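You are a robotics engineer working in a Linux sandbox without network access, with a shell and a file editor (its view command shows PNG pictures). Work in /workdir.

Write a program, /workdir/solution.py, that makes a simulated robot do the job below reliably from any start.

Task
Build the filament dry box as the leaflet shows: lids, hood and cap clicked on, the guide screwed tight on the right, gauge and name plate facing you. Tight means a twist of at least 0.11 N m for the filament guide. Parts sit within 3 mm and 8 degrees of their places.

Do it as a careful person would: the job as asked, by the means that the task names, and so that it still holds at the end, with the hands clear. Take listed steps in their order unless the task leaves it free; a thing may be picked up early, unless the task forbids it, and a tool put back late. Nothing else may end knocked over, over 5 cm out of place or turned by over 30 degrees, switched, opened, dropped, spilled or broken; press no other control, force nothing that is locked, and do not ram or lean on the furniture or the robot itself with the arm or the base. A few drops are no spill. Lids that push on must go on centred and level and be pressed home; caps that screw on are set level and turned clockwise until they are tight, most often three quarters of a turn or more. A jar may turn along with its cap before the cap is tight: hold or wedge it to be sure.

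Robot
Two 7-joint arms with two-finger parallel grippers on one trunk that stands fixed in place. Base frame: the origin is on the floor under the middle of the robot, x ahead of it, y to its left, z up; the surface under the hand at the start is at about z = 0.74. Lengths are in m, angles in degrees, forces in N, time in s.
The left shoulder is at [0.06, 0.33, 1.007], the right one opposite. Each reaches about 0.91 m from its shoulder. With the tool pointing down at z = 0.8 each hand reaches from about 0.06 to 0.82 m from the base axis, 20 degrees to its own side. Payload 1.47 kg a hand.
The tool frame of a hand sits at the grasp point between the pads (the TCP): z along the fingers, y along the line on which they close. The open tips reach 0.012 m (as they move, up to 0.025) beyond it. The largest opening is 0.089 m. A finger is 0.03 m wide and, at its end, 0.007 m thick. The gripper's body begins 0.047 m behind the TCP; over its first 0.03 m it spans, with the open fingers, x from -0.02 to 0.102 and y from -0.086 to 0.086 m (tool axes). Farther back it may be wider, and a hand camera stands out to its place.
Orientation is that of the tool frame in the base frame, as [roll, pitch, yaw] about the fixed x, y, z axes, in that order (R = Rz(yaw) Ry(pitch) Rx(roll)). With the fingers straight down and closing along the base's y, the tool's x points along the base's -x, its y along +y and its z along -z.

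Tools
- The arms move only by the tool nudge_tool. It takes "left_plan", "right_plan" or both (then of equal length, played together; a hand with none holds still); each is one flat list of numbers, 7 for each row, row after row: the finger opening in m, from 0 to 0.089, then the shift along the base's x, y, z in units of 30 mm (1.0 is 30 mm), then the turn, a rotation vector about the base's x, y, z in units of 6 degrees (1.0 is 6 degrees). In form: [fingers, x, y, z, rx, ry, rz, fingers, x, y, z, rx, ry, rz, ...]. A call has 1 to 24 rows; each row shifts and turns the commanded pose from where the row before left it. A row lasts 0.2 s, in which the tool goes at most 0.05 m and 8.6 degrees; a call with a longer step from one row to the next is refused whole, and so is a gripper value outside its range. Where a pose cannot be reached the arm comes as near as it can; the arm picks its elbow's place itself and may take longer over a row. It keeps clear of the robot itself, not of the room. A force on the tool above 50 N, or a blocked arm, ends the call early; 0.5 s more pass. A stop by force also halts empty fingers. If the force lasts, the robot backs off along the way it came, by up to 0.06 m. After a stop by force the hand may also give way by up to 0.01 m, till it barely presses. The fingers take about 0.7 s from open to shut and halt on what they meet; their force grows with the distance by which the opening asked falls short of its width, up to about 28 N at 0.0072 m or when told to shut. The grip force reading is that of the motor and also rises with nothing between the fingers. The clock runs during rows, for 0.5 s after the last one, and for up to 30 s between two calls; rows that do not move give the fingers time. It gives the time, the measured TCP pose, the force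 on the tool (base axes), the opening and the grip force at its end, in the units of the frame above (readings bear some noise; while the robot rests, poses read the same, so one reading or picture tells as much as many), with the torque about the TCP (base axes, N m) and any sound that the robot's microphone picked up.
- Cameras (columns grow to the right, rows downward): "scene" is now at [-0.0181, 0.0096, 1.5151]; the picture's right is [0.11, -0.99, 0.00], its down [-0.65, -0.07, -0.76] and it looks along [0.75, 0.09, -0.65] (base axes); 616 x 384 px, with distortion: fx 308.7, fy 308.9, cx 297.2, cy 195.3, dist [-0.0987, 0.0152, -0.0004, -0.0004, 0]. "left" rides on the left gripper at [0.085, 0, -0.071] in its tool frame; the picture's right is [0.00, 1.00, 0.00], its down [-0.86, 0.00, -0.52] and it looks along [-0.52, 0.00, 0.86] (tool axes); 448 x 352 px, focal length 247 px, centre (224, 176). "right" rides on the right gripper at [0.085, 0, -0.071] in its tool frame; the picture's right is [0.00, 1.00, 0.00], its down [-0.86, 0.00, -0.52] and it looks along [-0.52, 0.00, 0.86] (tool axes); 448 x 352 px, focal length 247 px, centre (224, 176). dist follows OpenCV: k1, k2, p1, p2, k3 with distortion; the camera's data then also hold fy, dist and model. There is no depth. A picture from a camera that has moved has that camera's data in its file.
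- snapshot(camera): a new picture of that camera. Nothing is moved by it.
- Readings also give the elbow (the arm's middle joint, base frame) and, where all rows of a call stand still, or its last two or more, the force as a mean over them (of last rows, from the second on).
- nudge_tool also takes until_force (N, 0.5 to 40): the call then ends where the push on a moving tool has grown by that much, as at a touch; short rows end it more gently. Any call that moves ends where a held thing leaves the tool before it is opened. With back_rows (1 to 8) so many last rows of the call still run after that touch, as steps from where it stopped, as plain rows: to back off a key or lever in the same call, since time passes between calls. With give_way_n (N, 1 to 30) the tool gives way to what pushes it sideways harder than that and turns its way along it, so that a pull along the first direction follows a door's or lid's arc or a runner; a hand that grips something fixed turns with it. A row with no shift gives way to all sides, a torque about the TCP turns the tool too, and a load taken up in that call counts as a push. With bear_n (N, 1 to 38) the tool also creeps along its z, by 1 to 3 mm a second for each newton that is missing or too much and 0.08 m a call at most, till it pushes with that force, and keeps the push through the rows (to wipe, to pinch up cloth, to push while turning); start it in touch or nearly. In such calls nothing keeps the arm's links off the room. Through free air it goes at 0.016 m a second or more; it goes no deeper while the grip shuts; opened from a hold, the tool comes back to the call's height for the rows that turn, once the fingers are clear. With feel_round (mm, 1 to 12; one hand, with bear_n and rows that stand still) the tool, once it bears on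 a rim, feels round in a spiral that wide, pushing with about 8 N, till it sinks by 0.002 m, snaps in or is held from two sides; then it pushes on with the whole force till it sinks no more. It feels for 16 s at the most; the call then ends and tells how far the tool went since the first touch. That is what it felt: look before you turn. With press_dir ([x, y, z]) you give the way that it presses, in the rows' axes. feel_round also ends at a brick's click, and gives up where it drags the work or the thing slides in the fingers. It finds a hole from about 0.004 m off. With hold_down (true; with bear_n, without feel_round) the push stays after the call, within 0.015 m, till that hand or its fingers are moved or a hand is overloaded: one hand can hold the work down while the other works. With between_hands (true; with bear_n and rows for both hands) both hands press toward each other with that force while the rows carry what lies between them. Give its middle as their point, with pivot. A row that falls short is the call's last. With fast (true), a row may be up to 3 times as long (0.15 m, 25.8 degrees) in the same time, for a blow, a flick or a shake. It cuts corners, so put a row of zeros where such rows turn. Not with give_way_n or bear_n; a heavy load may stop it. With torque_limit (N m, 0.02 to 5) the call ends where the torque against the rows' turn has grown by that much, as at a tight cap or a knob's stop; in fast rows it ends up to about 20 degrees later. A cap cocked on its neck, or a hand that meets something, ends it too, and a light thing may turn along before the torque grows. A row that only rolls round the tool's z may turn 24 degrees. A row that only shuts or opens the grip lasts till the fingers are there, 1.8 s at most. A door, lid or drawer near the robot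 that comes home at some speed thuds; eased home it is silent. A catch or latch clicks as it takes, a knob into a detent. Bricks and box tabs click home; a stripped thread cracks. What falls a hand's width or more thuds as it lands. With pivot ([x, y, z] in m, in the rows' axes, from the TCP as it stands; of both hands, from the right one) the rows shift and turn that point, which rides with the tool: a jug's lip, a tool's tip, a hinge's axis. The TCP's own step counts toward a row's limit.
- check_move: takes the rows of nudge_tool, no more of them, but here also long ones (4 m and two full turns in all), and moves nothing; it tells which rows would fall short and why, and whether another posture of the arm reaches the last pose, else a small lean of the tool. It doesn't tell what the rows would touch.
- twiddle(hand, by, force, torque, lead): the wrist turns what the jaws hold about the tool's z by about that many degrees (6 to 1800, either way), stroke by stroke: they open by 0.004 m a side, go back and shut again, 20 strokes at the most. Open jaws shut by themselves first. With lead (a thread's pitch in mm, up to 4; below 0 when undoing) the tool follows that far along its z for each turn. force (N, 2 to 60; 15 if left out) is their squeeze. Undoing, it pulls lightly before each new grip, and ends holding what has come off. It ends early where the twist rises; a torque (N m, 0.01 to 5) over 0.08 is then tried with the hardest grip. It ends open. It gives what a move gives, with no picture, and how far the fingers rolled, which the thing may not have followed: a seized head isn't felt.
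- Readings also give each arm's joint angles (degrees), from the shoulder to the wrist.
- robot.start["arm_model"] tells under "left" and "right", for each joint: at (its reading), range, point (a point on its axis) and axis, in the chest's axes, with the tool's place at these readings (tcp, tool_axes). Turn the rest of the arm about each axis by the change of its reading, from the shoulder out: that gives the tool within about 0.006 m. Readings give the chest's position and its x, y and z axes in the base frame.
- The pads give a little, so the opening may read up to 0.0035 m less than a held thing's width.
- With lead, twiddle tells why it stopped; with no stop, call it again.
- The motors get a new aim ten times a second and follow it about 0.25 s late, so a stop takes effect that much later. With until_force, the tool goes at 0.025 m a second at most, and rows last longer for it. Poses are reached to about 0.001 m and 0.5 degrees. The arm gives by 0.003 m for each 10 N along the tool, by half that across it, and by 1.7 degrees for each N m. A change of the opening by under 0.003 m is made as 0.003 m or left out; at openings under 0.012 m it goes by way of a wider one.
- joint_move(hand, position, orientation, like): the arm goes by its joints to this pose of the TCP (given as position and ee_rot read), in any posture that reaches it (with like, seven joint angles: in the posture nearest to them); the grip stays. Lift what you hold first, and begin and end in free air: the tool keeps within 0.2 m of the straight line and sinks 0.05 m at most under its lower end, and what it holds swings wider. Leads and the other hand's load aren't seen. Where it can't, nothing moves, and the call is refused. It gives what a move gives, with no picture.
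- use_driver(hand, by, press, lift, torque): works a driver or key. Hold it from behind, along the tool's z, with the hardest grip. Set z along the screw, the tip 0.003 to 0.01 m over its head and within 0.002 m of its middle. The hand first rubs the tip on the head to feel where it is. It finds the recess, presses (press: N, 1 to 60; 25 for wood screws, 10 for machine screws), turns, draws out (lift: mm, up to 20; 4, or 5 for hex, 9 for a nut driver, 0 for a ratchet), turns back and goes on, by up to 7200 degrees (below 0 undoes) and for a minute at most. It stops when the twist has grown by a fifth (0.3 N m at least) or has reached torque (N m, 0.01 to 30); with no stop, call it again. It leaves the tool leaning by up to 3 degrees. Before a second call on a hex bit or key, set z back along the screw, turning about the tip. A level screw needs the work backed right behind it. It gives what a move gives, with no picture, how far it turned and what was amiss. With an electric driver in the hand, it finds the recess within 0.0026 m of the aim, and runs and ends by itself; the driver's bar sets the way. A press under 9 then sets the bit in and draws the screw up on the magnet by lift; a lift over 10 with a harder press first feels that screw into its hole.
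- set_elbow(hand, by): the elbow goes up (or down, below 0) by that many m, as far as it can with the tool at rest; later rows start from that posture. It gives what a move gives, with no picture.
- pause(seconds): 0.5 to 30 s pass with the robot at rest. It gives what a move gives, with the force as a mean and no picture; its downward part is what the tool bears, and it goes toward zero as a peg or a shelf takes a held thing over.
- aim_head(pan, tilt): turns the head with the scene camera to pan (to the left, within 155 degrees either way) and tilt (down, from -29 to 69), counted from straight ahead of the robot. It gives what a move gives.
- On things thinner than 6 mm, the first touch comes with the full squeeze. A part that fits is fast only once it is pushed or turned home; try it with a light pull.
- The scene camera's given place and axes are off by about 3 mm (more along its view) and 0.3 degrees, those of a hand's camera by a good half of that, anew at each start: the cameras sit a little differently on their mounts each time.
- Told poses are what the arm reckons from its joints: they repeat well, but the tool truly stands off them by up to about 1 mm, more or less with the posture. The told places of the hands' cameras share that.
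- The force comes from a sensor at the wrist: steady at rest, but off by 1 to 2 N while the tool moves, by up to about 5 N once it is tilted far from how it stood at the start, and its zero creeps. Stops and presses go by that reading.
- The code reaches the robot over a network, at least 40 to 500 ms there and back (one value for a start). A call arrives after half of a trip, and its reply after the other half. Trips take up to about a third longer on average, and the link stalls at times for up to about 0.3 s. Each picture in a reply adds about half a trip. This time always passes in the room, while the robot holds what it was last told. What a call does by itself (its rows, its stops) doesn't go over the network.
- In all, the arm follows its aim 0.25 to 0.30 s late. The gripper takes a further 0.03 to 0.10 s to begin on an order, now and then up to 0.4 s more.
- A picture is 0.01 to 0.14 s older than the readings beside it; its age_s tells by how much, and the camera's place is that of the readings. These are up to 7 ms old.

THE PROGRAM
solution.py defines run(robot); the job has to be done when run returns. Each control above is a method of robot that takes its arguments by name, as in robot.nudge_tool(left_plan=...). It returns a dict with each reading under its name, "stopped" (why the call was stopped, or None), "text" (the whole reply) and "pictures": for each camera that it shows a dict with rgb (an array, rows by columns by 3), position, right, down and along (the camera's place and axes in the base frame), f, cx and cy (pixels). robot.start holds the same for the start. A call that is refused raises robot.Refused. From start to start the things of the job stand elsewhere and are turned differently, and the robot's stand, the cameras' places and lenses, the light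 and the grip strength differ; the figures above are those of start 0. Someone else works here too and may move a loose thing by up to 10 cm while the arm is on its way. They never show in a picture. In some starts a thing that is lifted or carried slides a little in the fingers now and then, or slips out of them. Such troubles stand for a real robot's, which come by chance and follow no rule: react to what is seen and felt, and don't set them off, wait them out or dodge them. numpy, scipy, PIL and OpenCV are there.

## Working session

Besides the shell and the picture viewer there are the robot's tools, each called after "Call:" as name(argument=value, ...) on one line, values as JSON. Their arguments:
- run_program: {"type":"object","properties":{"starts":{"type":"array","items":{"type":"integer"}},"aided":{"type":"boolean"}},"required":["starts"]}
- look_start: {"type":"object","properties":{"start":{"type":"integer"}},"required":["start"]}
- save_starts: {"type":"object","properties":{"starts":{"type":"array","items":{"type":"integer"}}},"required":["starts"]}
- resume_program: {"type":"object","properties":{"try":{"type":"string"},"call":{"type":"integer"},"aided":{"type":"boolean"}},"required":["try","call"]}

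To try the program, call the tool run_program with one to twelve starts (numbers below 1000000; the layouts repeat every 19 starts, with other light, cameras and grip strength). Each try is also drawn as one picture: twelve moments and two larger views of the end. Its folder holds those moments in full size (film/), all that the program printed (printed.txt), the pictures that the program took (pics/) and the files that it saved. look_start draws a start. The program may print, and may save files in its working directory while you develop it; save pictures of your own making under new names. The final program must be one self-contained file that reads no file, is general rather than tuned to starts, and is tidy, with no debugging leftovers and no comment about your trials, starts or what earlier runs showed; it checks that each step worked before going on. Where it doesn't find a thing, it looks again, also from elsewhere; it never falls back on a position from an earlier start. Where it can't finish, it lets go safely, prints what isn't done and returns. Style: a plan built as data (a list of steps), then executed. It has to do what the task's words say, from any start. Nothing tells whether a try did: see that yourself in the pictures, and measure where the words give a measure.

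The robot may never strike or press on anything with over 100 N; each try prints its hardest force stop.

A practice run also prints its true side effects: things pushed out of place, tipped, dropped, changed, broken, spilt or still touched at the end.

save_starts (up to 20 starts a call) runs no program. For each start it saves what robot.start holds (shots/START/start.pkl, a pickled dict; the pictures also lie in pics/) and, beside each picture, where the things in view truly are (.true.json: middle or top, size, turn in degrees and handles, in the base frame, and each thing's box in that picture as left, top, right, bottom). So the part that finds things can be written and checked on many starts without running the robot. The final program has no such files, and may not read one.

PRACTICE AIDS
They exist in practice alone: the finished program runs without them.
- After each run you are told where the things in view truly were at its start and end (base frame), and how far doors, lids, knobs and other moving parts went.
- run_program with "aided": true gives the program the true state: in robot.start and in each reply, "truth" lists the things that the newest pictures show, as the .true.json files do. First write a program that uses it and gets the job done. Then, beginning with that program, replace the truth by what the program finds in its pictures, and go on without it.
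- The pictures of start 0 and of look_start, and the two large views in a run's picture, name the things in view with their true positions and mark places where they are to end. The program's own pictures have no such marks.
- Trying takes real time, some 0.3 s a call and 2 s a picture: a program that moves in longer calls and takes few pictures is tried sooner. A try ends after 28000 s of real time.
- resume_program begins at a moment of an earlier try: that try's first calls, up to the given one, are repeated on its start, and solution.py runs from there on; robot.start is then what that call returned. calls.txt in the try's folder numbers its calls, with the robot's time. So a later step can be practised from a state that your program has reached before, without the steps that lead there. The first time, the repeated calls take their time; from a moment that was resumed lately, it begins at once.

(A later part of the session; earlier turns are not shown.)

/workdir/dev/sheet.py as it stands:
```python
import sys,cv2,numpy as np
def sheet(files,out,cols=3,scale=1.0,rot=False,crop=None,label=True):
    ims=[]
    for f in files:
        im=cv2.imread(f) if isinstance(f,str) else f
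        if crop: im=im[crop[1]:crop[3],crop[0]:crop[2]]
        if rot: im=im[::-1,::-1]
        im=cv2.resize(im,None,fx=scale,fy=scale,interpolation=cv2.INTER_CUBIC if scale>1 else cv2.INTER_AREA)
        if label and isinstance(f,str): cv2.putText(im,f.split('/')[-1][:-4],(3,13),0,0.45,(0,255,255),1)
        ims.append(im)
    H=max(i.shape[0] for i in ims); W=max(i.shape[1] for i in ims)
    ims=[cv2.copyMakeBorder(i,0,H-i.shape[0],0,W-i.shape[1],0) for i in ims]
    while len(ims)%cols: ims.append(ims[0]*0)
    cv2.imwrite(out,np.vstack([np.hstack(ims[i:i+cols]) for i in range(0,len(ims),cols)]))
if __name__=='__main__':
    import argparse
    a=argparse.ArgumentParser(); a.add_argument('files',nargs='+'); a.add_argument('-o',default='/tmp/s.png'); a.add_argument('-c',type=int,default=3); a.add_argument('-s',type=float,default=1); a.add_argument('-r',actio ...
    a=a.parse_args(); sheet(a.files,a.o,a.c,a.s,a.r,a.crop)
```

```bash
cd /workdir; cat src/f_plan.py src/g_arm.py; cat dev/aid.py dev/build.sh dev/res.sh dev/none.py
```

```text
# ---------------------------------------------------------------- planning

Hold = collections.namedtuple("Hold", "hand grasp tool q cost")
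Access = collections.namedtuple("Access", "hold opening way")
Transfer = collections.namedtuple("Transfer", "pick place goal")
HOVER = 0.065
PICK_MARGINS = (0.012, 0.007, 0.004, 0.0025)
PLACE_MARGINS = (0.006, 0.003, 0.0018)
POSTURES = ((0, 20, 0, 90, 0, 50, 0), (10, 50, -15, 90, -130, 60, 0), (-10, 50, 15, 90, 130, 60, 0))


def crowded(points, room, bodies):
    """Whether any of the points comes nearer to a body than its room allows."""
    low, high = points.min(axis=0), points.max(axis=0)
    room = np.broadcast_to(room, len(points))
    for shape, T in bodies:
        centre, reach = apply(T, shape.middle), shape.radius + room.max()
        if (centre + reach > low).all() and (centre - reach < high).all():
            near = np.linalg.norm(points - centre, axis=1) < reach
            if near.any() and (shape.clearance(T, points[near]) < room[near]).any():
                return True
    return False


def hand_hits(tool, gap, bodies, extra=0.0):
    points, room = hand_points(round(gap, 4))
    points = apply(tool, points)
    return bool((points[:, 2] - room - extra < TABLE).any()) or crowded(points, room + extra, bodies)


def between(A, B, share, long_way=False):
    """A pose on the way from A to B: a turn about the vertical, a tilt and a straight shift."""
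    R = B[:3, :3] @ A[:3, :3].T
    yaw = np.degrees(np.arctan2(R[1, 0] - R[0, 1], R[0, 0] + R[1, 1]))
    tilt = twist_between(turn(Z, yaw) @ A, B)
    yaw -= 360 * np.sign(yaw) * long_way
    tilt = turn(Z, -yaw)[:3, :3] @ tilt
    return frame(A[:3, 3] + share * (B[:3, 3] - A[:3, 3]), (turn(Z, share * yaw) @ turn(tilt, share) @ A)[:3, :3])


def pair_cost(pair):
    a, b = pair
    return a.cost + b.cost + np.abs(a.q - b.q).max() / 300


def pairs(picks, places):
    """Holds at two places with the same hand and grasp, cheapest first."""
    return sorted(((a, b) for a in picks for b in places if a.hand == b.hand and a.grasp is b.grasp), key=pair_cost)


class Planner:
    """Chooses hands, grasps and paths that the arms can reach and that touch nothing."""

    def __init__(self, start):
        self.arms = {hand: Kinematics(start, hand) for hand in HANDS}

    def postures(self, hand, tools):
        """The easiest posture for each tool pose and its cost, which is infinite out of reach."""
        arm = self.arms[hand]
        best, cost = np.zeros((len(tools), 7)), np.full(len(tools), np.inf)
        out = tools[:, :3, 3] - 0.247 * tools[:, :3, 2] - arm.shoulder
        near = np.linalg.norm(out, axis=1) < 0.72
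        level = tools[:, 2, 2] > -0.75
        for rest in POSTURES:
            some = np.flatnonzero(near & (level | (rest is POSTURES[0])))
            if len(some):
                q, ease = arm.postures(tools[some], rest)
                slack = np.minimum(q - arm.low, arm.high - q).min(axis=1)
                price = 0.04 / np.maximum(ease, 1e-9) + 4 / slack + np.abs(q[:, [2, 4, 6]]).sum(axis=1) / 500
                better = (ease > 0.02) & (price < cost[some]) & ~self.too_low(hand, q)
                best[some[better]], cost[some[better]] = q[better], price[better]
        return best, cost

    def too_low(self, hand, q):
        centres, radii = self.arms[hand].balls(q)
        return (centres[..., 2] - radii < TABLE + 0.005).any(axis=1)

    def arm_hits(self, hand, q, bodies):
        centres, radii = self.arms[hand].balls(q)
        return self.too_low(hand, q)[0] or crowded(centres[0], radii, bodies)

    def track(self, hand, q, tools, bodies):
        """The last posture if the arm can follow these poses from q, else None."""
        for tool in tools:
            found, ease = self.arms[hand].solve(tool[None], q[None], rounds=5)
            if ease[0] < 0.012 or np.abs(found[0] - q).max() > 45 or self.arm_hits(hand, found, bodies):
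                return None
            q = found[0]
        return q

    def holds(self, kind, poses, grasps):
        """For each pose of a part, the grasps within reach, cheapest first."""
        found, options = [[] for _ in poses], []
        for grasp, S in itertools.product(grasps, kind.turns):
            tools = np.array(poses) @ S @ grasp.T
            lowest = (tools[:, 2, :3] @ hand_points(round(grasp.width, 4))[0].T).min(axis=1) + tools[:, 2, 3]
            options += [(i, grasp, tools[i]) for i in np.flatnonzero((lowest > TABLE) & (tools[:, 2, 2] < 0.05))]
        for hand in HANDS if options else ():
            for (i, grasp, tool), q, cost in zip(options, *self.postures(hand, np.array([o[2] for o in options]))):
                if np.isfinite(cost):
                    found[i].append(Hold(hand, grasp, tool, q, cost + grasp.cost / 2))
        return [sorted(holds, key=lambda hold: hold.cost) for holds in found]

    def access(self, hold, body, bodies, margins):
        """The widest opening and a direction in which the empty hand comes to this hold or leaves it."""
        width, tool = hold.grasp.width, hold.tool
        if hand_hits(tool, width + 0.0025, bodies + [body]) or self.arm_hits(hold.hand, hold.q, bodies + [body]):
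            return None
        for margin, way in itertools.product(margins, (-tool[:3, 2], Z)):
            opening = min(OPEN, width + 2 * margin)
            path = [frame(way * d) @ tool for d in np.linspace(0, HOVER, 7)]
            if (not any(hand_hits(T, opening, bodies + [body]) for T in path)
                    and self.track(hold.hand, hold.q, path[3::3], bodies) is not None):
                return Access(hold, opening, way)
        return None

    def carry(self, hand, q, start, goal, kind, grip, width, bodies):
        """Tool poses that carry a part, low over all in the way, from one tool pose to above another.

        `grip` is the part's frame in the tool's.
        """
        middle = grip @ frame(kind.shape.middle)
        A, B = start @ middle, goal @ middle
        for long_way in (False, True):
            angle = np.linalg.norm(twist_between(A, B))
            if long_way and angle < 100:
                break
            count = int(max(distance(A, B) / 0.02, abs(360 * long_way - angle) / 8)) + 2
            line_of = [between(A, B, share, long_way) for share in np.linspace(0, 1, count)]
            heights = []
            for T in line_of:
                tool = frame((0, 0, min(A[2, 3], B[2, 3]) - T[2, 3])) @ T @ inverse(middle)
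                for lift in np.arange(0, 0.35, 0.008):
                    raised = shift(z=lift) @ tool
                    points = apply(raised @ grip, kind.points)
                    if not (points[:, 2].min() < TABLE + 0.012 or crowded(points, 0.010, bodies)
                            or hand_hits(raised, width, bodies, 0.008)):
                        break
                heights.append(min(A[2, 3], B[2, 3]) + lift)
            heights[0], heights[-1] = max(heights[0], A[2, 3] + 0.012), max(heights[-1], B[2, 3] + 0.012)
            heights = np.minimum(np.maximum.accumulate(heights), np.maximum.accumulate(heights[::-1])[::-1])
            last = heights[-1]
            heights = ndimage.maximum_filter1d(heights, 3)
            path = [shift(z=z - T[2, 3]) @ T @ inverse(middle) for z, T in zip(np.r_[heights, last], line_of + [B])]
            if self.track(hand, q, [between(start, path[0], 0.5)] + path + [goal], bodies) is not None:
                return path
        return None

    def transfer(self, kind, start, goal, picks, places, bodies, tries=12):
        """The cheapest pair of holds that takes a part from `start` to `goal` in one grasp."""
        known = {}

        def access(hold, T, margins):
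            if id(hold) not in known:
                known[id(hold)] = self.access(hold, (kind.shape, T), bodies, margins)
            return known[id(hold)]

        for a, b in pairs(picks, places):
            place = access(b, goal, PLACE_MARGINS)
            pick = place and access(a, start, PICK_MARGINS)
            if pick:
                grip = inverse(a.grasp.T)
                if self.carry(a.hand, a.q, a.tool, b.tool, kind, grip, a.grasp.width, bodies) is not None:
                    return Transfer(pick, place, goal)
                tries -= 1
                if tries == 0:
                    break
        return None

    def route(self, kind, start, goal, bodies, spots=None):
        """The first transfer on the way to the goal, which may lead by one of the free `spots`."""
        picks, places = self.holds(kind, [start, goal], kind.grasps)
        direct = self.transfer(kind, start, goal, picks, places, bodies)
        if direct or spots is None:
            return direct
        picks = self.usable(picks, (kind.shape, start), bodies, PICK_MARGINS)
        places = self.usable(places, (kind.shape, goal), bodies, PLACE_MARGINS)
        if not picks or not places:
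            return None
        grasps = list({id(hold.grasp): hold.grasp for hold in picks + places}.values())
        options = [(pairs(picks, holds)[:1] + pairs(holds, places)[:1], spot, holds)
                   for spot, holds in zip(spots, self.holds(kind, spots, grasps))]
        options = [(sum(map(pair_cost, legs)) + 2 * distance(start, spot), spot, holds)
                   for legs, spot, holds in options if len(legs) == 2]
        for _, spot, holds in sorted(options, key=lambda option: option[0])[:40]:
            first = self.transfer(kind, start, spot, picks, holds, bodies, 2)
            if first and self.transfer(kind, spot, goal, holds, places, bodies, 3):
                return first
        return None

    def usable(self, holds, body, bodies, margins):
        """The best hold of each grasp and hand that can be come at."""
        found = {}
        for hold in holds:
            key = hold.hand, id(hold.grasp)
            if key not in found and len(found) < 8 and self.access(hold, body, bodies, margins):
                found[key] = hold
        return list(found.values())

    def haul(self, kind, start, goal, bodies, spots, fits):
        """A slide over the table to a place from which there is a route to the goal."""
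        centre = apply(start, kind.shape.middle)
        moves = [(shift(x, y) @ about(centre, Z, a) @ start, 4 * np.hypot(x, y) + abs(a) / 150)
                 for x in np.arange(-0.18, 0.01, 0.03) for y in np.arange(-0.12, 0.13, 0.04) for a in range(-90, 91, 18)]
        moves = [(T, effort) for T, effort in moves if fits(T)]
        poses = [T for T, _ in moves]
        picks = self.usable(self.holds(kind, [start], kind.hauls)[0], (kind.shape, start), bodies, PICK_MARGINS[:2])
        options = [(pair_cost(pair) + later[0].cost * 2 + effort, T, pair)
                   for (T, effort), holds, later in zip(moves, self.holds(kind, poses, kind.hauls),
                                                       self.holds(kind, poses, kind.grasps))
                   for pair in pairs(picks, holds)[:1] if later] if picks and moves else []
        for _, T, (a, b) in sorted(options, key=lambda option: option[0])[:150]:
            path = [between(start, T, share) for share in np.linspace(0, 1, 10)]
            tools = [P @ a.grasp.T for P in path]
            place = self.access(b, (kind.shape, T), bodies, PICK_MARGINS[:2])
            if (place and not any(crowded(apply(P, kind.points), 0.004, bodies) for P in path[1:])
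                    and not any(hand_hits(tool, a.grasp.width, bodies) for tool in tools)
                    and self.track(a.hand, a.q, tools, bodies) is not None and self.route(kind, T, goal, bodies, spots)):
                return Transfer(self.access(a, (kind.shape, start), bodies, PICK_MARGINS), place, T)
        return None

# ---------------------------------------------------------------- the arms

class Arm:
    """One arm with its fingers and camera. Both arms share `state`, the robot's last readings."""

    def __init__(self, robot, hand, state, shoulder):
        self.robot, self.hand, self.state, self.shoulder = robot, hand, state, shoulder
        self.opening = OPEN
        self.told_mount = inverse(self.pose) @ View(robot.start["pictures"][hand]).T
        self.mount, self.table = MOUNT, None
        self.snaps = 0

    def reading(self, name):
        return np.array(self.state[f"{self.hand}_{name}"], float)

    @property
    def pose(self):
        return frame(self.reading("position"), Rotation.from_euler("xyz", self.reading("ee_rot"), degrees=True).as_matrix())

    @property
    def q(self):
        return self.reading("joint angles")

    @property
    def gap(self):
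        return float(self.reading("finger_gap"))

    def call(self, control, **arguments):
        try:
            reply = getattr(self.robot, control)(**arguments)
        except self.robot.Refused as refusal:
            raise Trouble(f"the {self.hand} arm refused a move: {refusal}") from refusal
        self.state.update(reply)
        self.snaps += "snap" in str(reply.get("heard")) or "click" in str(reply.get("heard"))
        return reply["stopped"]

    def nudge(self, steps, **options):
        """Plays rows of (shift, turn). True if they ended at the touch or twist that `options` ask for."""
        rows = [float(v) for move, spin in steps for v in (self.opening, *np.divide(move, 0.03), *np.divide(spin, 6))]
        stopped = self.call("nudge_tool", **{f"{self.hand}_plan": rows}, **options)
        if stopped and "as much as was asked" not in stopped:
            raise Trouble(f"the {self.hand} arm was {stopped}")
        return bool(stopped)

    def follow(self, poses, stride=0.03, rest=2, **options):
        steps = []
        for A, B in zip([self.pose] + list(poses), poses):
            move, spin = B[:3, 3] - A[:3, 3], twist_between(A, B)
            count = int(max(np.linalg.norm(move) / stride, np.linalg.norm(spin) / 7)) + 1
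            steps += [(move / count, spin / count)] * count
        steps += [STILL] * rest
        return any(self.nudge(steps[k:k + 24], **options) for k in range(0, len(steps), 24))

    def settle(self, pose):
        """Goes to a pose near by and works off what is left of the way."""
        for _ in range(2):
            self.follow([pose], 0.015)
            if distance(self.pose, pose) < 0.0008:
                return
        if distance(self.pose, pose) > 0.003:
            raise Trouble(f"the {self.hand} arm falls short")

    def jump(self, pose, q):
        euler = Rotation.from_matrix(pose[:3, :3]).as_euler("xyz", degrees=True)
        stopped = self.call("joint_move", hand=self.hand, position=pose[:3, 3].tolist(),
                            orientation=euler.tolist(), like=np.round(q, 1).tolist())
        if stopped:
            raise Trouble(f"the {self.hand} arm was {stopped}")

    def fingers(self, opening):
        self.opening = float(np.clip(opening, 0, OPEN))
        self.nudge([STILL] * 2)

    def holds(self, width):
        return width - 0.005 < self.gap < width + 0.003 and self.reading("finger_force") > 8

    def look(self):
        view = View(self.robot.snapshot(camera=self.hand)["pictures"][self.hand])
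        tool = view.T @ inverse(self.told_mount)
        return view.moved(tool @ self.mount, [(finger_shape(self.gap), tool)])

    def calibrate(self, views):
        """Finds where the camera sits from the finger tips in its views, and gives those views corrected."""
        fit = Fitter([view.moved(MOUNT) for view in views], finger_outline(self.gap), frame(),
                     [slide(axis, 0.005) for axis in MOUNT[:3, :3].T]).best()
        before, self.mount, self.table = self.mount, inverse(fit.T) @ MOUNT, table_colour(views)
        return [view.moved(view.T @ inverse(before) @ self.mount, view.blockers) for view in views]

    def load(self):
        """The force and torque on the tool at rest."""
        self.call("pause", seconds=0.5)
        return self.reading("force"), self.reading("torque")

    def lower(self, depth):
        """Sets a held thing down by about `depth`, wiggling it where it catches. Gives the way left."""
        zero, floor, force = self.load()[0], self.pose[2, 3] - depth, np.zeros(3)
        for radius in (0.0007, 0.0012, 0.0018, 0.0018, None):
            if force[2] < 1.5:
                self.follow([shift(z=floor - 0.004 - self.pose[2, 3]) @ self.pose], 0.003, until_force=2.5)
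                force = self.load()[0] - zero
            if self.pose[2, 3] - floor < 0.0018 or radius is None:
                break
            ring = radius * np.array([(0, 0, 0)] + [Y, -X, -Y, X, Y, -X, -Y] + [(0, 0, 0)])
            sway = np.outer((0, 1, 1, -1, -1, 1, -1, 0, 0), Z)
            lean = 0.0003 * force * [1, 1, 0] - 0.001 * (3.5 - force[2]) * Z
            self.nudge([(lean, 0 * Z), *zip(np.diff(ring, axis=0), np.diff(sway, axis=0))] + [STILL] * 3)
            force = self.reading("force") - zero
        return self.pose[2, 3] - floor

    def press(self, depth, limit):
        """Goes down by `depth`, or until it bears `limit` newtons or something snaps, and eases off again.

        Under load the arm bends away from its shoulder; each step makes up for that and yields sideways.
        """
        zero, snaps, floor = self.load()[0], self.snaps, self.pose[2, 3] - depth
        if not self.follow([shift(z=-depth) @ self.pose], 0.003, until_force=3):
            return
        touch, total = self.pose, np.zeros(3)
        inward = unit((self.shoulder - touch[:3, 3]) * [1, 1, 0])
        force = self.load()[0] - zero
        while force[2] < limit and self.pose[2, 3] > floor and self.snaps == snaps:
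            down = np.clip((limit - force[2]) / 1200, 0.001, 0.004)
            move = 0.0003 * force * [1, 1, 0] + down * (0.25 * inward * (force[2] > 2) - Z)
            self.nudge([(move, 0 * Z)] + [STILL] * 3)
            total, force = total + move, self.reading("force") - zero
        self.nudge([((self.pose[:3, 3] - touch[:3, 3] - total) / 3, 0 * Z)] * 3 + [STILL] * 2)


STILL = (np.zeros(3), np.zeros(3))

# ================================================================ development aids
import pickle,time,sys,traceback,base64
np.set_printoptions(precision=1,suppress=True,linewidth=200)
LOG=dict(n=0,last=[],t=0,all=[]); KINDS_BY={k.name:k for k,_ in INVENTORY}; VERBOSE=True
def bright(im,g=0.6): return (255*(np.clip(im,0,255)/255.)**g).astype(np.uint8)
def overlay(view,items,pad=12,others=(),g=0.6,size=300):
    pts=[view.project(apply(T,o.points)) for o,T in ((Outline(view,shape,T,others),T) for shape,T in items) if len(o.points)]
    uv=np.vstack(pts) if pts else np.array([[0,0],[447,351]])
    a=np.maximum(uv.min(0)-pad,0).astype(int); b=np.minimum(uv.max(0)+pad,view.rgb.shape[1::-1]).astype(int); zoom=size/max(b-a)
    im=cv2.resize(bright(view.rgb[a[1]:b[1],a[0]:b[0],::-1],g),None,fx=zoom,fy=zoom,interpolation=cv2.INTER_CUBIC)
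    for u in (uv-a+0.5)*zoom-0.5: cv2.circle(im,(int(u[0]*16),int(u[1]*16)),11,(255,0,255),-1,cv2.LINE_AA,4)
    return im
class Spy:
    def __init__(s,r): s._r=r; s.start=r.start; s.Refused=r.Refused; LOG['last']=r.start.get('truth',[])
    def __getattr__(s,name):
        def f(**k):
            LOG['n']+=1; r=getattr(s._r,name)(**k)
            if name=='snapshot': LOG['last']=r.get('truth',[]); LOG['all']=(LOG['all']+[LOG['last']])[-11:]; return r
            h=k.get('hand') or ('left' if 'left_plan' in k else 'right' if 'right_plan' in k else None); LOG['t']=r['time_s']
            st=('STOP' if 'as much as was asked' in r['stopped'] else '!!'+r['stopped'][:200]) if r['stopped'] else ''
            if h: LOG['h']=h
            h=LOG.get('h','left')
            print(f"   #{LOG['n']} {name[:5]} {h[0]} t{r['time_s']:.0f} p",np.array(r[h+'_position'])*1000,'F',r[h+'_force'],'M',r[h+'_torque'],'g',r[h+'_finger_gap'],r[h+'_finger_force'],st,'HEARD '+str(r['heard']) if 'heard' in r else '','q',np.round(r[h+'_joint angles']).astype(int))
            return r
        return f
def off(kind,T,truth=None):
    c=[(np.linalg.norm(t['centre']-apply(T,kind.shape.middle)),i,t) for i,t in enumerate(truth or LOG['last']) if NAMES.get(t['name'])==kind.name]
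    if not c: return ''
    t=min(c)[2]; K,U=true_pose(t)
    return f"err {(apply(T,kind.shape.middle)-t['centre'])*1000} tilt {t['tilt']}"+('' if kind.axis is Z else f" yaw {wrap(heading(T[:3,1])-heading(U[:3,1]),180 if kind.axis is X or kind is RACK else 360):.1f}")
def pack(v): return dict(rgb=np.clip(np.rint(v.rgb),0,255).astype(np.uint8),T=v.T,K=v.K,dist=v.dist,fingers=[(max(s.T[1,3]-s.half[1] for s in sh.solids[::4])*2,T) for sh,T in v.blockers])
def world(job): return [(t.kind.name,t.T,t.seat,t.fast,t.faced) for t in job.things]
def note(self,what,thing,*a):
    n=LOG['n']; k=thing.kind
    if what in('locate','held'):
        view,T,score,share,like=a[:5]; ref=a[5] if len(a)>5 else thing.T
        print(f" #{n} {what} {k.name} moved",(T[:3,3]-ref[:3,3])*1000,twist_between(ref,T),f"s{score:.2f}/{share:.2f} L{like:.2f}",off(k,T))
        cv2.imwrite(f'{n:03d}_{what}_{k.name[:4]}.jpg',overlay(view,[(k.shape,T)],others=self.bodies(thing) if what=='locate' else ()))
        if SAVE: pickle.dump(dict(view=pack(view),pose=T,ref=ref,truth=LOG['last'],things=world(self),i=self.things.index(thing),table=self.arms[LOG['h']].table),open(f'{n:03d}_{what}_{k.name[:4]}.pkl','wb'))
    elif what=='plan':
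        r=a[0]; h=r.pick.hold; print(f" #{n} plan {k.name} {h.hand[0]}{[x is h.grasp for x in list(k.grasps)+list(k.hauls)].index(True)} lean {angle_between(h.tool[:3,2],-Z):.0f} open {r.pick.opening:.3f}/{r.place.opening:.3f} q",h.q.round().astype(int),'to',r.goal[:3,3]*1000)
    elif what=='down': print(f" #{n} down {k.name} tool-goal",(a[0].pose[:3,3]-a[1][:3,3])*1000,'in foot',(inverse(self.foot.T)@thing.T)[:3,3]*1000)
    elif what=='found': print(f" #{n} found {k.name} m{a[0]:.2f}",thing.centre*1000,f'tilt {angle_between(thing.T[:3,2],Z):.0f}',off(k,thing.T,sum(LOG['all'],[])))
    elif what=='face': cv2.imwrite(f'{n:03d}_face_{k.name[:4]}.png',np.clip(a[0][...,::-1],0,255).astype(np.uint8)); print(f" #{n} face {k.name}",*a[1:])
    elif what=='step':
        self.arms['left'].load(); print('==',thing.action,k.name,LOG['n'],LOG['t'],f'cpu {time.process_time():.0f}'); save_state(self)
    else: print(f" #{n}",what,k.name,*a)
Bench.note=note; SAVE=True
_stock=Bench.take_stock
def take_stock(self,sights):
    pickle.dump(dict(views=[pack(s.view) for s in sights],tables=[self.arms['left' if s.view.eye[1]>0 else 'right'].table for s in sights[:-1]],truth=sum(LOG['all'],[]),things=world(self)),open(f'survey_{LOG["n"]:03d}.pkl','wb'))
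    _stock(self,sights)
Bench.take_stock=take_stock
def save_state(job):
    st={a:b for a,b in job.robot.start.items() if a!='truth'}; st['pictures']={c:{**p,'rgb':p['rgb'][:4,:4]} for c,p in st['pictures'].items()}
    g=job.ground; fx=[T for sh,T in job.fixtures if sh is SPOOL_HOLDER]
    import zlib; open(f'state_{LOG["n"]:03d}.pkl','wb').write(zlib.compress(pickle.dumps(dict(start=st,n=LOG['n'],things=world(job),fx=fx,ground=g.__dict__,surveys=job.surveys,arms={h:(a.mount,a.opening,a.table) for h,a in job.arms.items()}))))
def restore(blob,robot=None):
    import zlib,types; d=pickle.loads(zlib.decompress(blob)); robot=robot or types.SimpleNamespace(start={}); now=robot.start; robot.start=d['start']; LOG['n']=d['n']
    job=Job(robot); job.arms['left'].state.update(now); job.surveys=d['surveys']
    for n,T,*r in d['things']: t=Thing(KINDS_BY[n],T); t.seat,t.fast,t.faced=r; job.things.append(t)
    job.ground=Ground.__new__(Ground); job.ground.__dict__.update(d['ground']); job.fixtures=[(SPOOL_HOLDER,T) for T in d['fx']]+[(job.ground,frame())]
    for h,(m,o,t) in d['arms'].items(): job.arms[h].mount,job.arms[h].opening,job.arms[h].table=m,o,t
    return job
def main(job):
    left=job.carry_out(PLAN); print('LEFT',[(s.action,s.kind.name) for s in left]); print('LEFT',len(left),file=sys.__stdout__)
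def run(robot):
    out=sys.stdout; sys.stdout=open('log.txt','w',buffering=1); robot=Spy(robot)
    try:
        if 'STATE' in globals():
            job=restore(base64.b64decode(STATE),robot)
            if not globals().get('RESURVEY'): job.survey=lambda:job.__dict__.pop('survey')
        else: job=Job(robot)
        main(job)
    except Exception: traceback.print_exc(file=sys.stdout); print(traceback.format_exc()[-300:],file=out)
    finally: sys.stdout=out
#!/bin/bash
cd /workdir
if [ -n "$1" ]; then cat src/*.py dev/world.py dev/aid.py "$@" > solution.py; else cat src/*.py > solution.py; fi
python3 -m py_compile solution.py && wc -l solution.py
#!/bin/bash
# res.sh main state.pkl
cd /workdir; dev/build.sh $1; echo "STATE='$(base64 -w0 $2)'" >> solution.py
```

```bash
cd /workdir; ls runs/015_start0 | tr '\n' ' ' | cut -c1-1500; echo; python3 - <<'E'
import cv2,glob,numpy as np
fs=sorted(glob.glob('runs/015_start*/*face*.png')); print(fs)
ims=[cv2.resize(cv2.imread(f),None,fx=5,fy=5,interpolation=cv2.INTER_NEAREST) for f in fs]
cv2.imwrite('/tmp/s.png',np.hstack(ims))
for f in fs:
    s=cv2.imread(f).mean(2); print(f,np.percentile(s,[2,10,30,50,80,98]))
E
```

```text
033_locate_roll.jpg 033_locate_roll.pkl 036_locate_roll.jpg 036_locate_roll.pkl 041_held_roll.jpg 041_held_roll.pkl 041_locate_foot.jpg 041_locate_foot.pkl 048_locate_foot.jpg 048_locate_foot.pkl 048_locate_roll.jpg 048_locate_roll.pkl 051_locate_roll.jpg 051_locate_roll.pkl 054_locate_roll.jpg 054_locate_roll.pkl 058_held_roll.jpg 058_held_roll.pkl 058_locate_foot.jpg 058_locate_foot.pkl 065_locate_foot.jpg 065_locate_foot.pkl 065_locate_roll.jpg 065_locate_roll.pkl 068_locate_pot.jpg 068_locate_pot.pkl 071_locate_pot.jpg 071_locate_pot.pkl 075_held_pot.jpg 075_held_pot.pkl 075_locate_foot.jpg 075_locate_foot.pkl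 082_locate_foot.jpg 082_locate_foot.pkl 082_locate_pot.jpg 082_locate_pot.pkl 088_locate_pot.jpg 088_locate_pot.pkl 091_locate_pot.jpg 091_locate_pot.pkl 095_held_pot.jpg 095_held_pot.pkl 095_locate_foot.jpg 095_locate_foot.pkl 109_locate_foot.jpg 109_locate_foot.pkl 109_locate_pot.jpg 109_locate_pot.pkl 114_locate_pot.jpg 114_locate_pot.pkl 117_locate_pot.jpg 117_locate_pot.pkl 121_held_pot.jpg 121_held_pot.pkl 121_locate_foot.jpg 121_locate_foot.pkl 128_locate_foot.jpg 128_locate_foot.pkl 128_locate_pot.jpg 128_locate_pot.pkl 134_locate_lid.jpg 134_locate_lid.pkl 137_locate_lid.jpg 137_locate_lid.pkl 142_held_lid.jpg 142_held_lid.pkl 142_locate_foot.jpg 142_locate_foot.pkl 150_locate_foot.jpg 150_locate_foot.pkl 150_locate_lid.jpg 150_locate_lid.pkl 153_locate_lid.jpg 153_locate_lid.pkl 173_locate_lid.jpg 173_locate_lid.pkl 176_locate_lid.jpg 176_locate_lid.pkl 18

['runs/015_start0/246_face_gaug.png', 'runs/015_start0/273_face_name.png', 'runs/015_start1/332_face_gaug.png']
runs/015_start0/246_face_gaug.png [49.         55.         66.33333333 72.         74.33333333 75.66666667]
runs/015_start0/273_face_name.png [58.         64.66666667 71.66666667 75.         79.66666667 85.33333333]
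runs/015_start1/332_face_gaug.png [ 29.26666667  58.33333333  78.66666667  84.33333333  93.66666667
 108.66666667]
```

View /tmp/s.png

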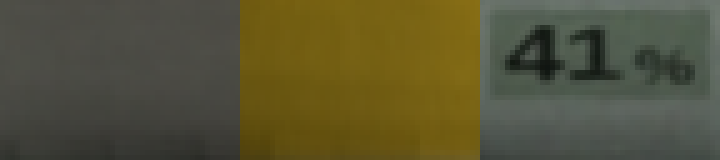

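```bash
cd /workdir; cat dev/lib.py dev/world.py | cut -c1-200; ls runs/015_start0/state* runs/015_start1/state* runs/015_start*/survey*; tail -22 runs/015_start0/log.txt | cut -c1-200
```

```text
import glob,pickle,json,sys,time
sys.path.insert(0,'/workdir/dev')
for _f in sorted(glob.glob('/workdir/src/*.py')): exec(compile(open(_f).read(),_f,'exec'))
from sheet import sheet
from cam import start,truth
np.set_printoptions(precision=2,suppress=True,linewidth=170)
def bright(im,g=0.6): return (255*(np.clip(im,0,255)/255.)**g).astype(np.uint8)
def tool_of(r,h): return frame(r[h+'_position'],Rotation.from_euler('xyz',r[h+'_ee_rot'],degrees=True).as_matrix())
def overlay(view,items,zoom=4,pad=12,others=(),g=0.6,size=None):
    pts=[]
    for shape,T in items:
        o=Outline(view,shape,T,others)
        if len(o.points): pts.append(view.project(apply(T,o.points)))
    uv=np.vstack(pts) if pts else np.array([[0,0],[447,351]])
    a=np.maximum(uv.min(0)-pad,0).astype(int); b=np.minimum(uv.max(0)+pad,view.rgb.shape[1::-1]).astype(int)
    if size: zoom=size/max(b-a)
    im=cv2.resize(bright(view.rgb[a[1]:b[1],a[0]:b[0],::-1],g),None,fx=zoom,fy=zoom,interpolation=cv2.INTER_CUBIC)
    for u in (uv-a+0.5)*zoom-0.5: cv2.circle(im,(int(u[0]*16),int(u[1]*16)),14,(255,0,255),-1,cv2.LINE_AA,4)
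    return im
def calib_dims(build,p0,obs,free=None,sig=1.5,rounds=(2,1.5,1,1,0.8,0.8),verbose=True):
    """obs: list of [view,T,freedoms,others(,arg)]; fits dims p (mm) and each pose."""
    names=list(p0); p=dict(p0); free=free or names
    tot=[np.zeros(len(o[2])) for o in obs]; T0=[o[1] for o in obs]
    for width in rounds:
        nd=len(free); N=nd+sum(len(o[2]) for o in obs); H=np.zeros((N,N)); g=np.zeros(N); k=nd; stats=[]
        for i,o in enumerate(obs):
            v,T,fr,oth=o[:4]; arg=o[4:]; sh=build(p,*arg); moves=[f(apply(T0[i],sh.middle)) for f in fr]
            T=T0[i]
            for m,u in zip(moves,tot[i]): T=m(u)@T
            o[1]=T
            O=Outline(v,sh,T,oth); idx=list(range(nd))+list(range(k,k+len(fr)))
            H[range(k,k+len(fr)),range(k,k+len(fr))]+=4; g[k:k+len(fr)]-=4*tot[i]; k+=len(fr)
            if len(O.points)<8: continue
            L=Profile(O,T,5); A=sh.edges(T,v.eye,2.5*np.linalg.norm(apply(T,sh.middle)-v.eye)/v.K[0,0])[0]; L.keep=~sh.hides(T,v.eye,A,-.0002)&v.shows(A,oth)
            off,w=L.nearest_edge(width); w=w/(1+(off/(0.7*width))**2)**2
            step=2.5*np.linalg.norm(apply(T,sh.middle)-v.eye)/v.K[0,0]; cols=[]
            for n in free:
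                for e in (1e-3,-1e-3):
                    P=build({**p,n:p[n]+e},*arg).edges(T,v.eye,step)[0]
                    if len(P)==len(L.keep): break
                cols.append(((v.project(P[L.keep])-L.uv)*L.normal).sum(1)/e)
            J=np.c_[np.array(cols).T,L.slopes(moves)] if moves else np.array(cols).T
            H[np.ix_(idx,idx)]+=J.T@(J*w[:,None]); g[idx]+=J.T@(w*off); stats.append(np.sqrt((w*off**2).sum()/w.sum()))
        H[range(nd),range(nd)]+=1/sig**2; g[:nd]-=np.array([p[n]-p0[n] for n in free])/sig**2
        d=np.linalg.solve(H,g); k=nd
        for n,x in zip(free,d): p[n]+=x
        for i,o in enumerate(obs): tot[i]+=d[k:k+len(o[2])]; k+=len(o[2])
    if verbose: print({n:round(float(p[n]),2) for n in names},'rms',np.mean(stats).round(2))
    return p,tot
MOUNT0=frame((0.085,0,-0.071),np.array([[0,1,0],[-0.85535,0,-0.51805],[-0.51805,0,0.85535]]).T)
def tip0(gap):
    y=0.035465-(0.0889-gap)/2
    return 0.012+np.sqrt(0.055**2-y*y)-0.042039
exec(open('/workdir/dev/world.py').read())
NAMES={'dry box foot':'foot','spool roller':'roller','silica gel pot':'pot','gel pot lid':'lid','humidity gauge':'gauge','name plate':'name plate','sample spool':'spool','clear hood':'hood','filament 
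def true_pose(t):
    K={k.name:k for k in (FOOT,ROLLER,POT,LID,GAUGE,PLATE,SPOOL,HOOD,GUIDE,CAP,RACK)}.get(NAMES.get(t['name']))
    if K is None: return None,None
    R=turn(Z,t['yaw']+90)
    if K is HOOD and t['tilt']>45: R=R@turn(Y,-90)
    if K.axis is Z: R=frame()
    T=frame(t['centre'])@R@frame(-K.shape.middle)
    if K not in (ROLLER,SPOOL):
        low=apply(T,K.shape.corners)[:,2].min()
        if abs(low-TABLE)<0.004: T[2,3]+=TABLE-low
    return K,T
runs/015_start0/state_030.pkl
runs/015_start0/state_049.pkl
runs/015_start0/state_066.pkl
runs/015_start0/state_083.pkl
runs/015_start0/state_110.pkl
runs/015_start0/state_129.pkl
runs/015_start0/state_151.pkl
runs/015_start0/state_171.pkl
runs/015_start0/state_190.pkl
runs/015_start0/state_207.pkl
runs/015_start0/state_226.pkl
runs/015_start0/state_242.pkl
runs/015_start0/state_271.pkl
runs/015_start0/state_294.pkl
runs/015_start0/state_313.pkl
runs/015_start0/survey_029.pkl
runs/015_start1/state_030.pkl
runs/015_start1/state_048.pkl
runs/015_start1/state_065.pkl
runs/015_start1/state_129.pkl
runs/015_start1/state_164.pkl
runs/015_start1/state_202.pkl
runs/015_start1/state_222.pkl
runs/015_start1/state_239.pkl
runs/015_start1/state_259.pkl
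runs/015_start1/state_276.pkl
runs/015_start1/state_294.pkl
runs/015_start1/state_313.pkl
runs/015_start1/state_330.pkl
runs/015_start1/state_351.pkl
runs/015_start1/state_383.pkl
runs/015_start1/survey_029.pkl
runs/015_start1/survey_163.pkl
runs/015_start1/survey_382.pkl
   #344 pause r t594 p [ 553.7 -194.5  936.2] F [-0.2, -0.3, -5.2] M [-0.16, 0.1, 0.02] g 0.06 28.3   q [ 30  47  -4  60 -24 115 145]
   #345 nudge r t596 p [ 553.8 -194.7  917.5] F [-0.4, -0.5, -5.0] M [-0.12, 0.08, 0.02] g 0.06 28.1 STOP  q [ 30  48  -4  62 -24 112 146]
   #346 pause r t597 p [ 554.  -194.7  917.7] F [-0.3, -0.6, -5.2] M [-0.12, 0.09, 0.01] g 0.06 27.9   q [ 30  48  -4  62 -24 112 146]
   #347 nudge r t600 p [ 553.8 -194.8  916.6] F [0.3, -1.0, 1.5] M [0.12, 0.21, -0.09] g 0.06 27.4   q [ 30  47  -4  62 -23 112 146]
   #348 nudge r t603 p [ 553.4 -194.8  917. ] F [-0.1, -0.5, -5.4] M [-0.15, 0.13, 0.0] g 0.06 27.8   q [ 30  48  -4  62 -23 112 146]
   #349 nudge r t604 p [ 553.4 -195.1  916.8] F [-0.1, -0.7, -5.3] M [-0.13, 0.13, -0.02] g 0.06 27.6 STOP  q [ 30  47  -4  62 -23 112 146]
   #350 pause r t605 p [ 553.5 -195.1  916.9] F [-0.1, -0.6, -5.5] M [-0.15, 0.13, -0.01] g 0.06 27.9   q [ 30  47  -4  62 -23 112 146]
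   #351 nudge r t608 p [ 554.1 -194.5  915.9] F [-0.4, -1.2, 1.9] M [0.07, 0.12, -0.17] g 0.06 27.9   q [ 30  47  -4  62 -23 112 146]
 #351 down hood tool-goal [ 0.4 -0.4  1.1] in foot [-110.2 -199.9    0.9]
   #352 nudge r t610 p [ 554.  -194.5  915.9] F [-0.1, -0.5, -2.4] M [-0.18, 0.14, -0.01] g 0.0716 0.1   q [ 30  47  -4  62 -23 112 146]
   #353 nudge r t612 p [ 571.5 -160.7  951.6] F [-0.5, -0.7, -2.4] M [-0.16, 0.09, 0.02] g 0.0716 0.0   q [ 32  68  -9  21 -23 132 137]
 #353 plan hood r6 lean 15 open 0.084/0.072 q [ 10   4   1 125  17  43 -60] to [660.9   0.3 751.1]
no hand can get a look there; looking again
   #354 nudge r t614 p [ 571.6 -160.9  951.5] F [-0.3, -0.7, -2.3] M [-0.15, 0.1, 0.01] g 0.0836 0.1   q [ 32  68  -9  21 -23 132 137]
   #355 nudge r t614 p [ 571.4 -160.1  952.6] F [-0.1, -0.5, -2.4] M [-0.18, 0.13, 0.0] g 0.0836 0.1   q [ 32  67  -9  21 -22 132 137]
no free way up for the right hand; looking again
   #356 nudge r t615 p [ 571.4 -160.1  952.5] F [-0.1, -0.5, -2.4] M [-0.18, 0.13, 0.0] g 0.0883 0.1   q [ 32  68  -9  21 -22 132 137]
   #357 nudge r t616 p [ 571.4 -160.1  952.5] F [-0.3, -0.5, -2.3] M [-0.17, 0.1, 0.02] g 0.0883 0.1   q [ 32  68  -9  21 -22 132 137]
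no free way up for the right hand; looking again
   #358 nudge r t617 p [ 571.4 -160.1  952.5] F [-0.4, -0.5, -2.5] M [-0.19, 0.11, 0.02] g 0.0883 0.1   q [ 32  68  -9  21 -22 132 137]
   #359 nudge r t618 p [ 571.1 -158.9  953.7] F [-0.2, -0.4, -2.5] M [-0.2, 0.11, 0.02] g 0.0887 0.0   q [ 33  67  -9  22 -22 131 137]
LEFT [('place', 'hood'), ('click', 'hood'), ('place', 'guide')]
```

View /workdir/start0/pics/000_scene.png

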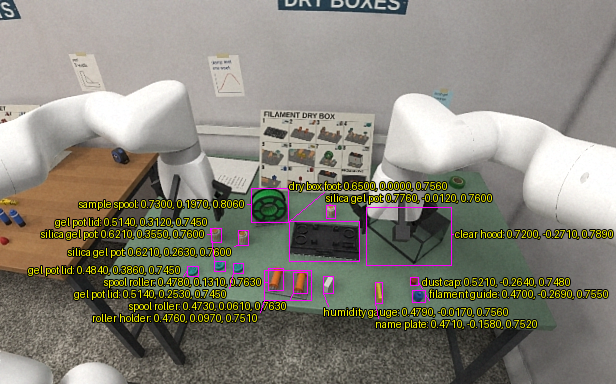

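```bash
cd /workdir; python3 dev/sheet.py runs/015_start0/3{18,21,30,33,39,41}_*hood.jpg -o /tmp/s.png -c 3 -s 1.2
```

```text
(no output)
```

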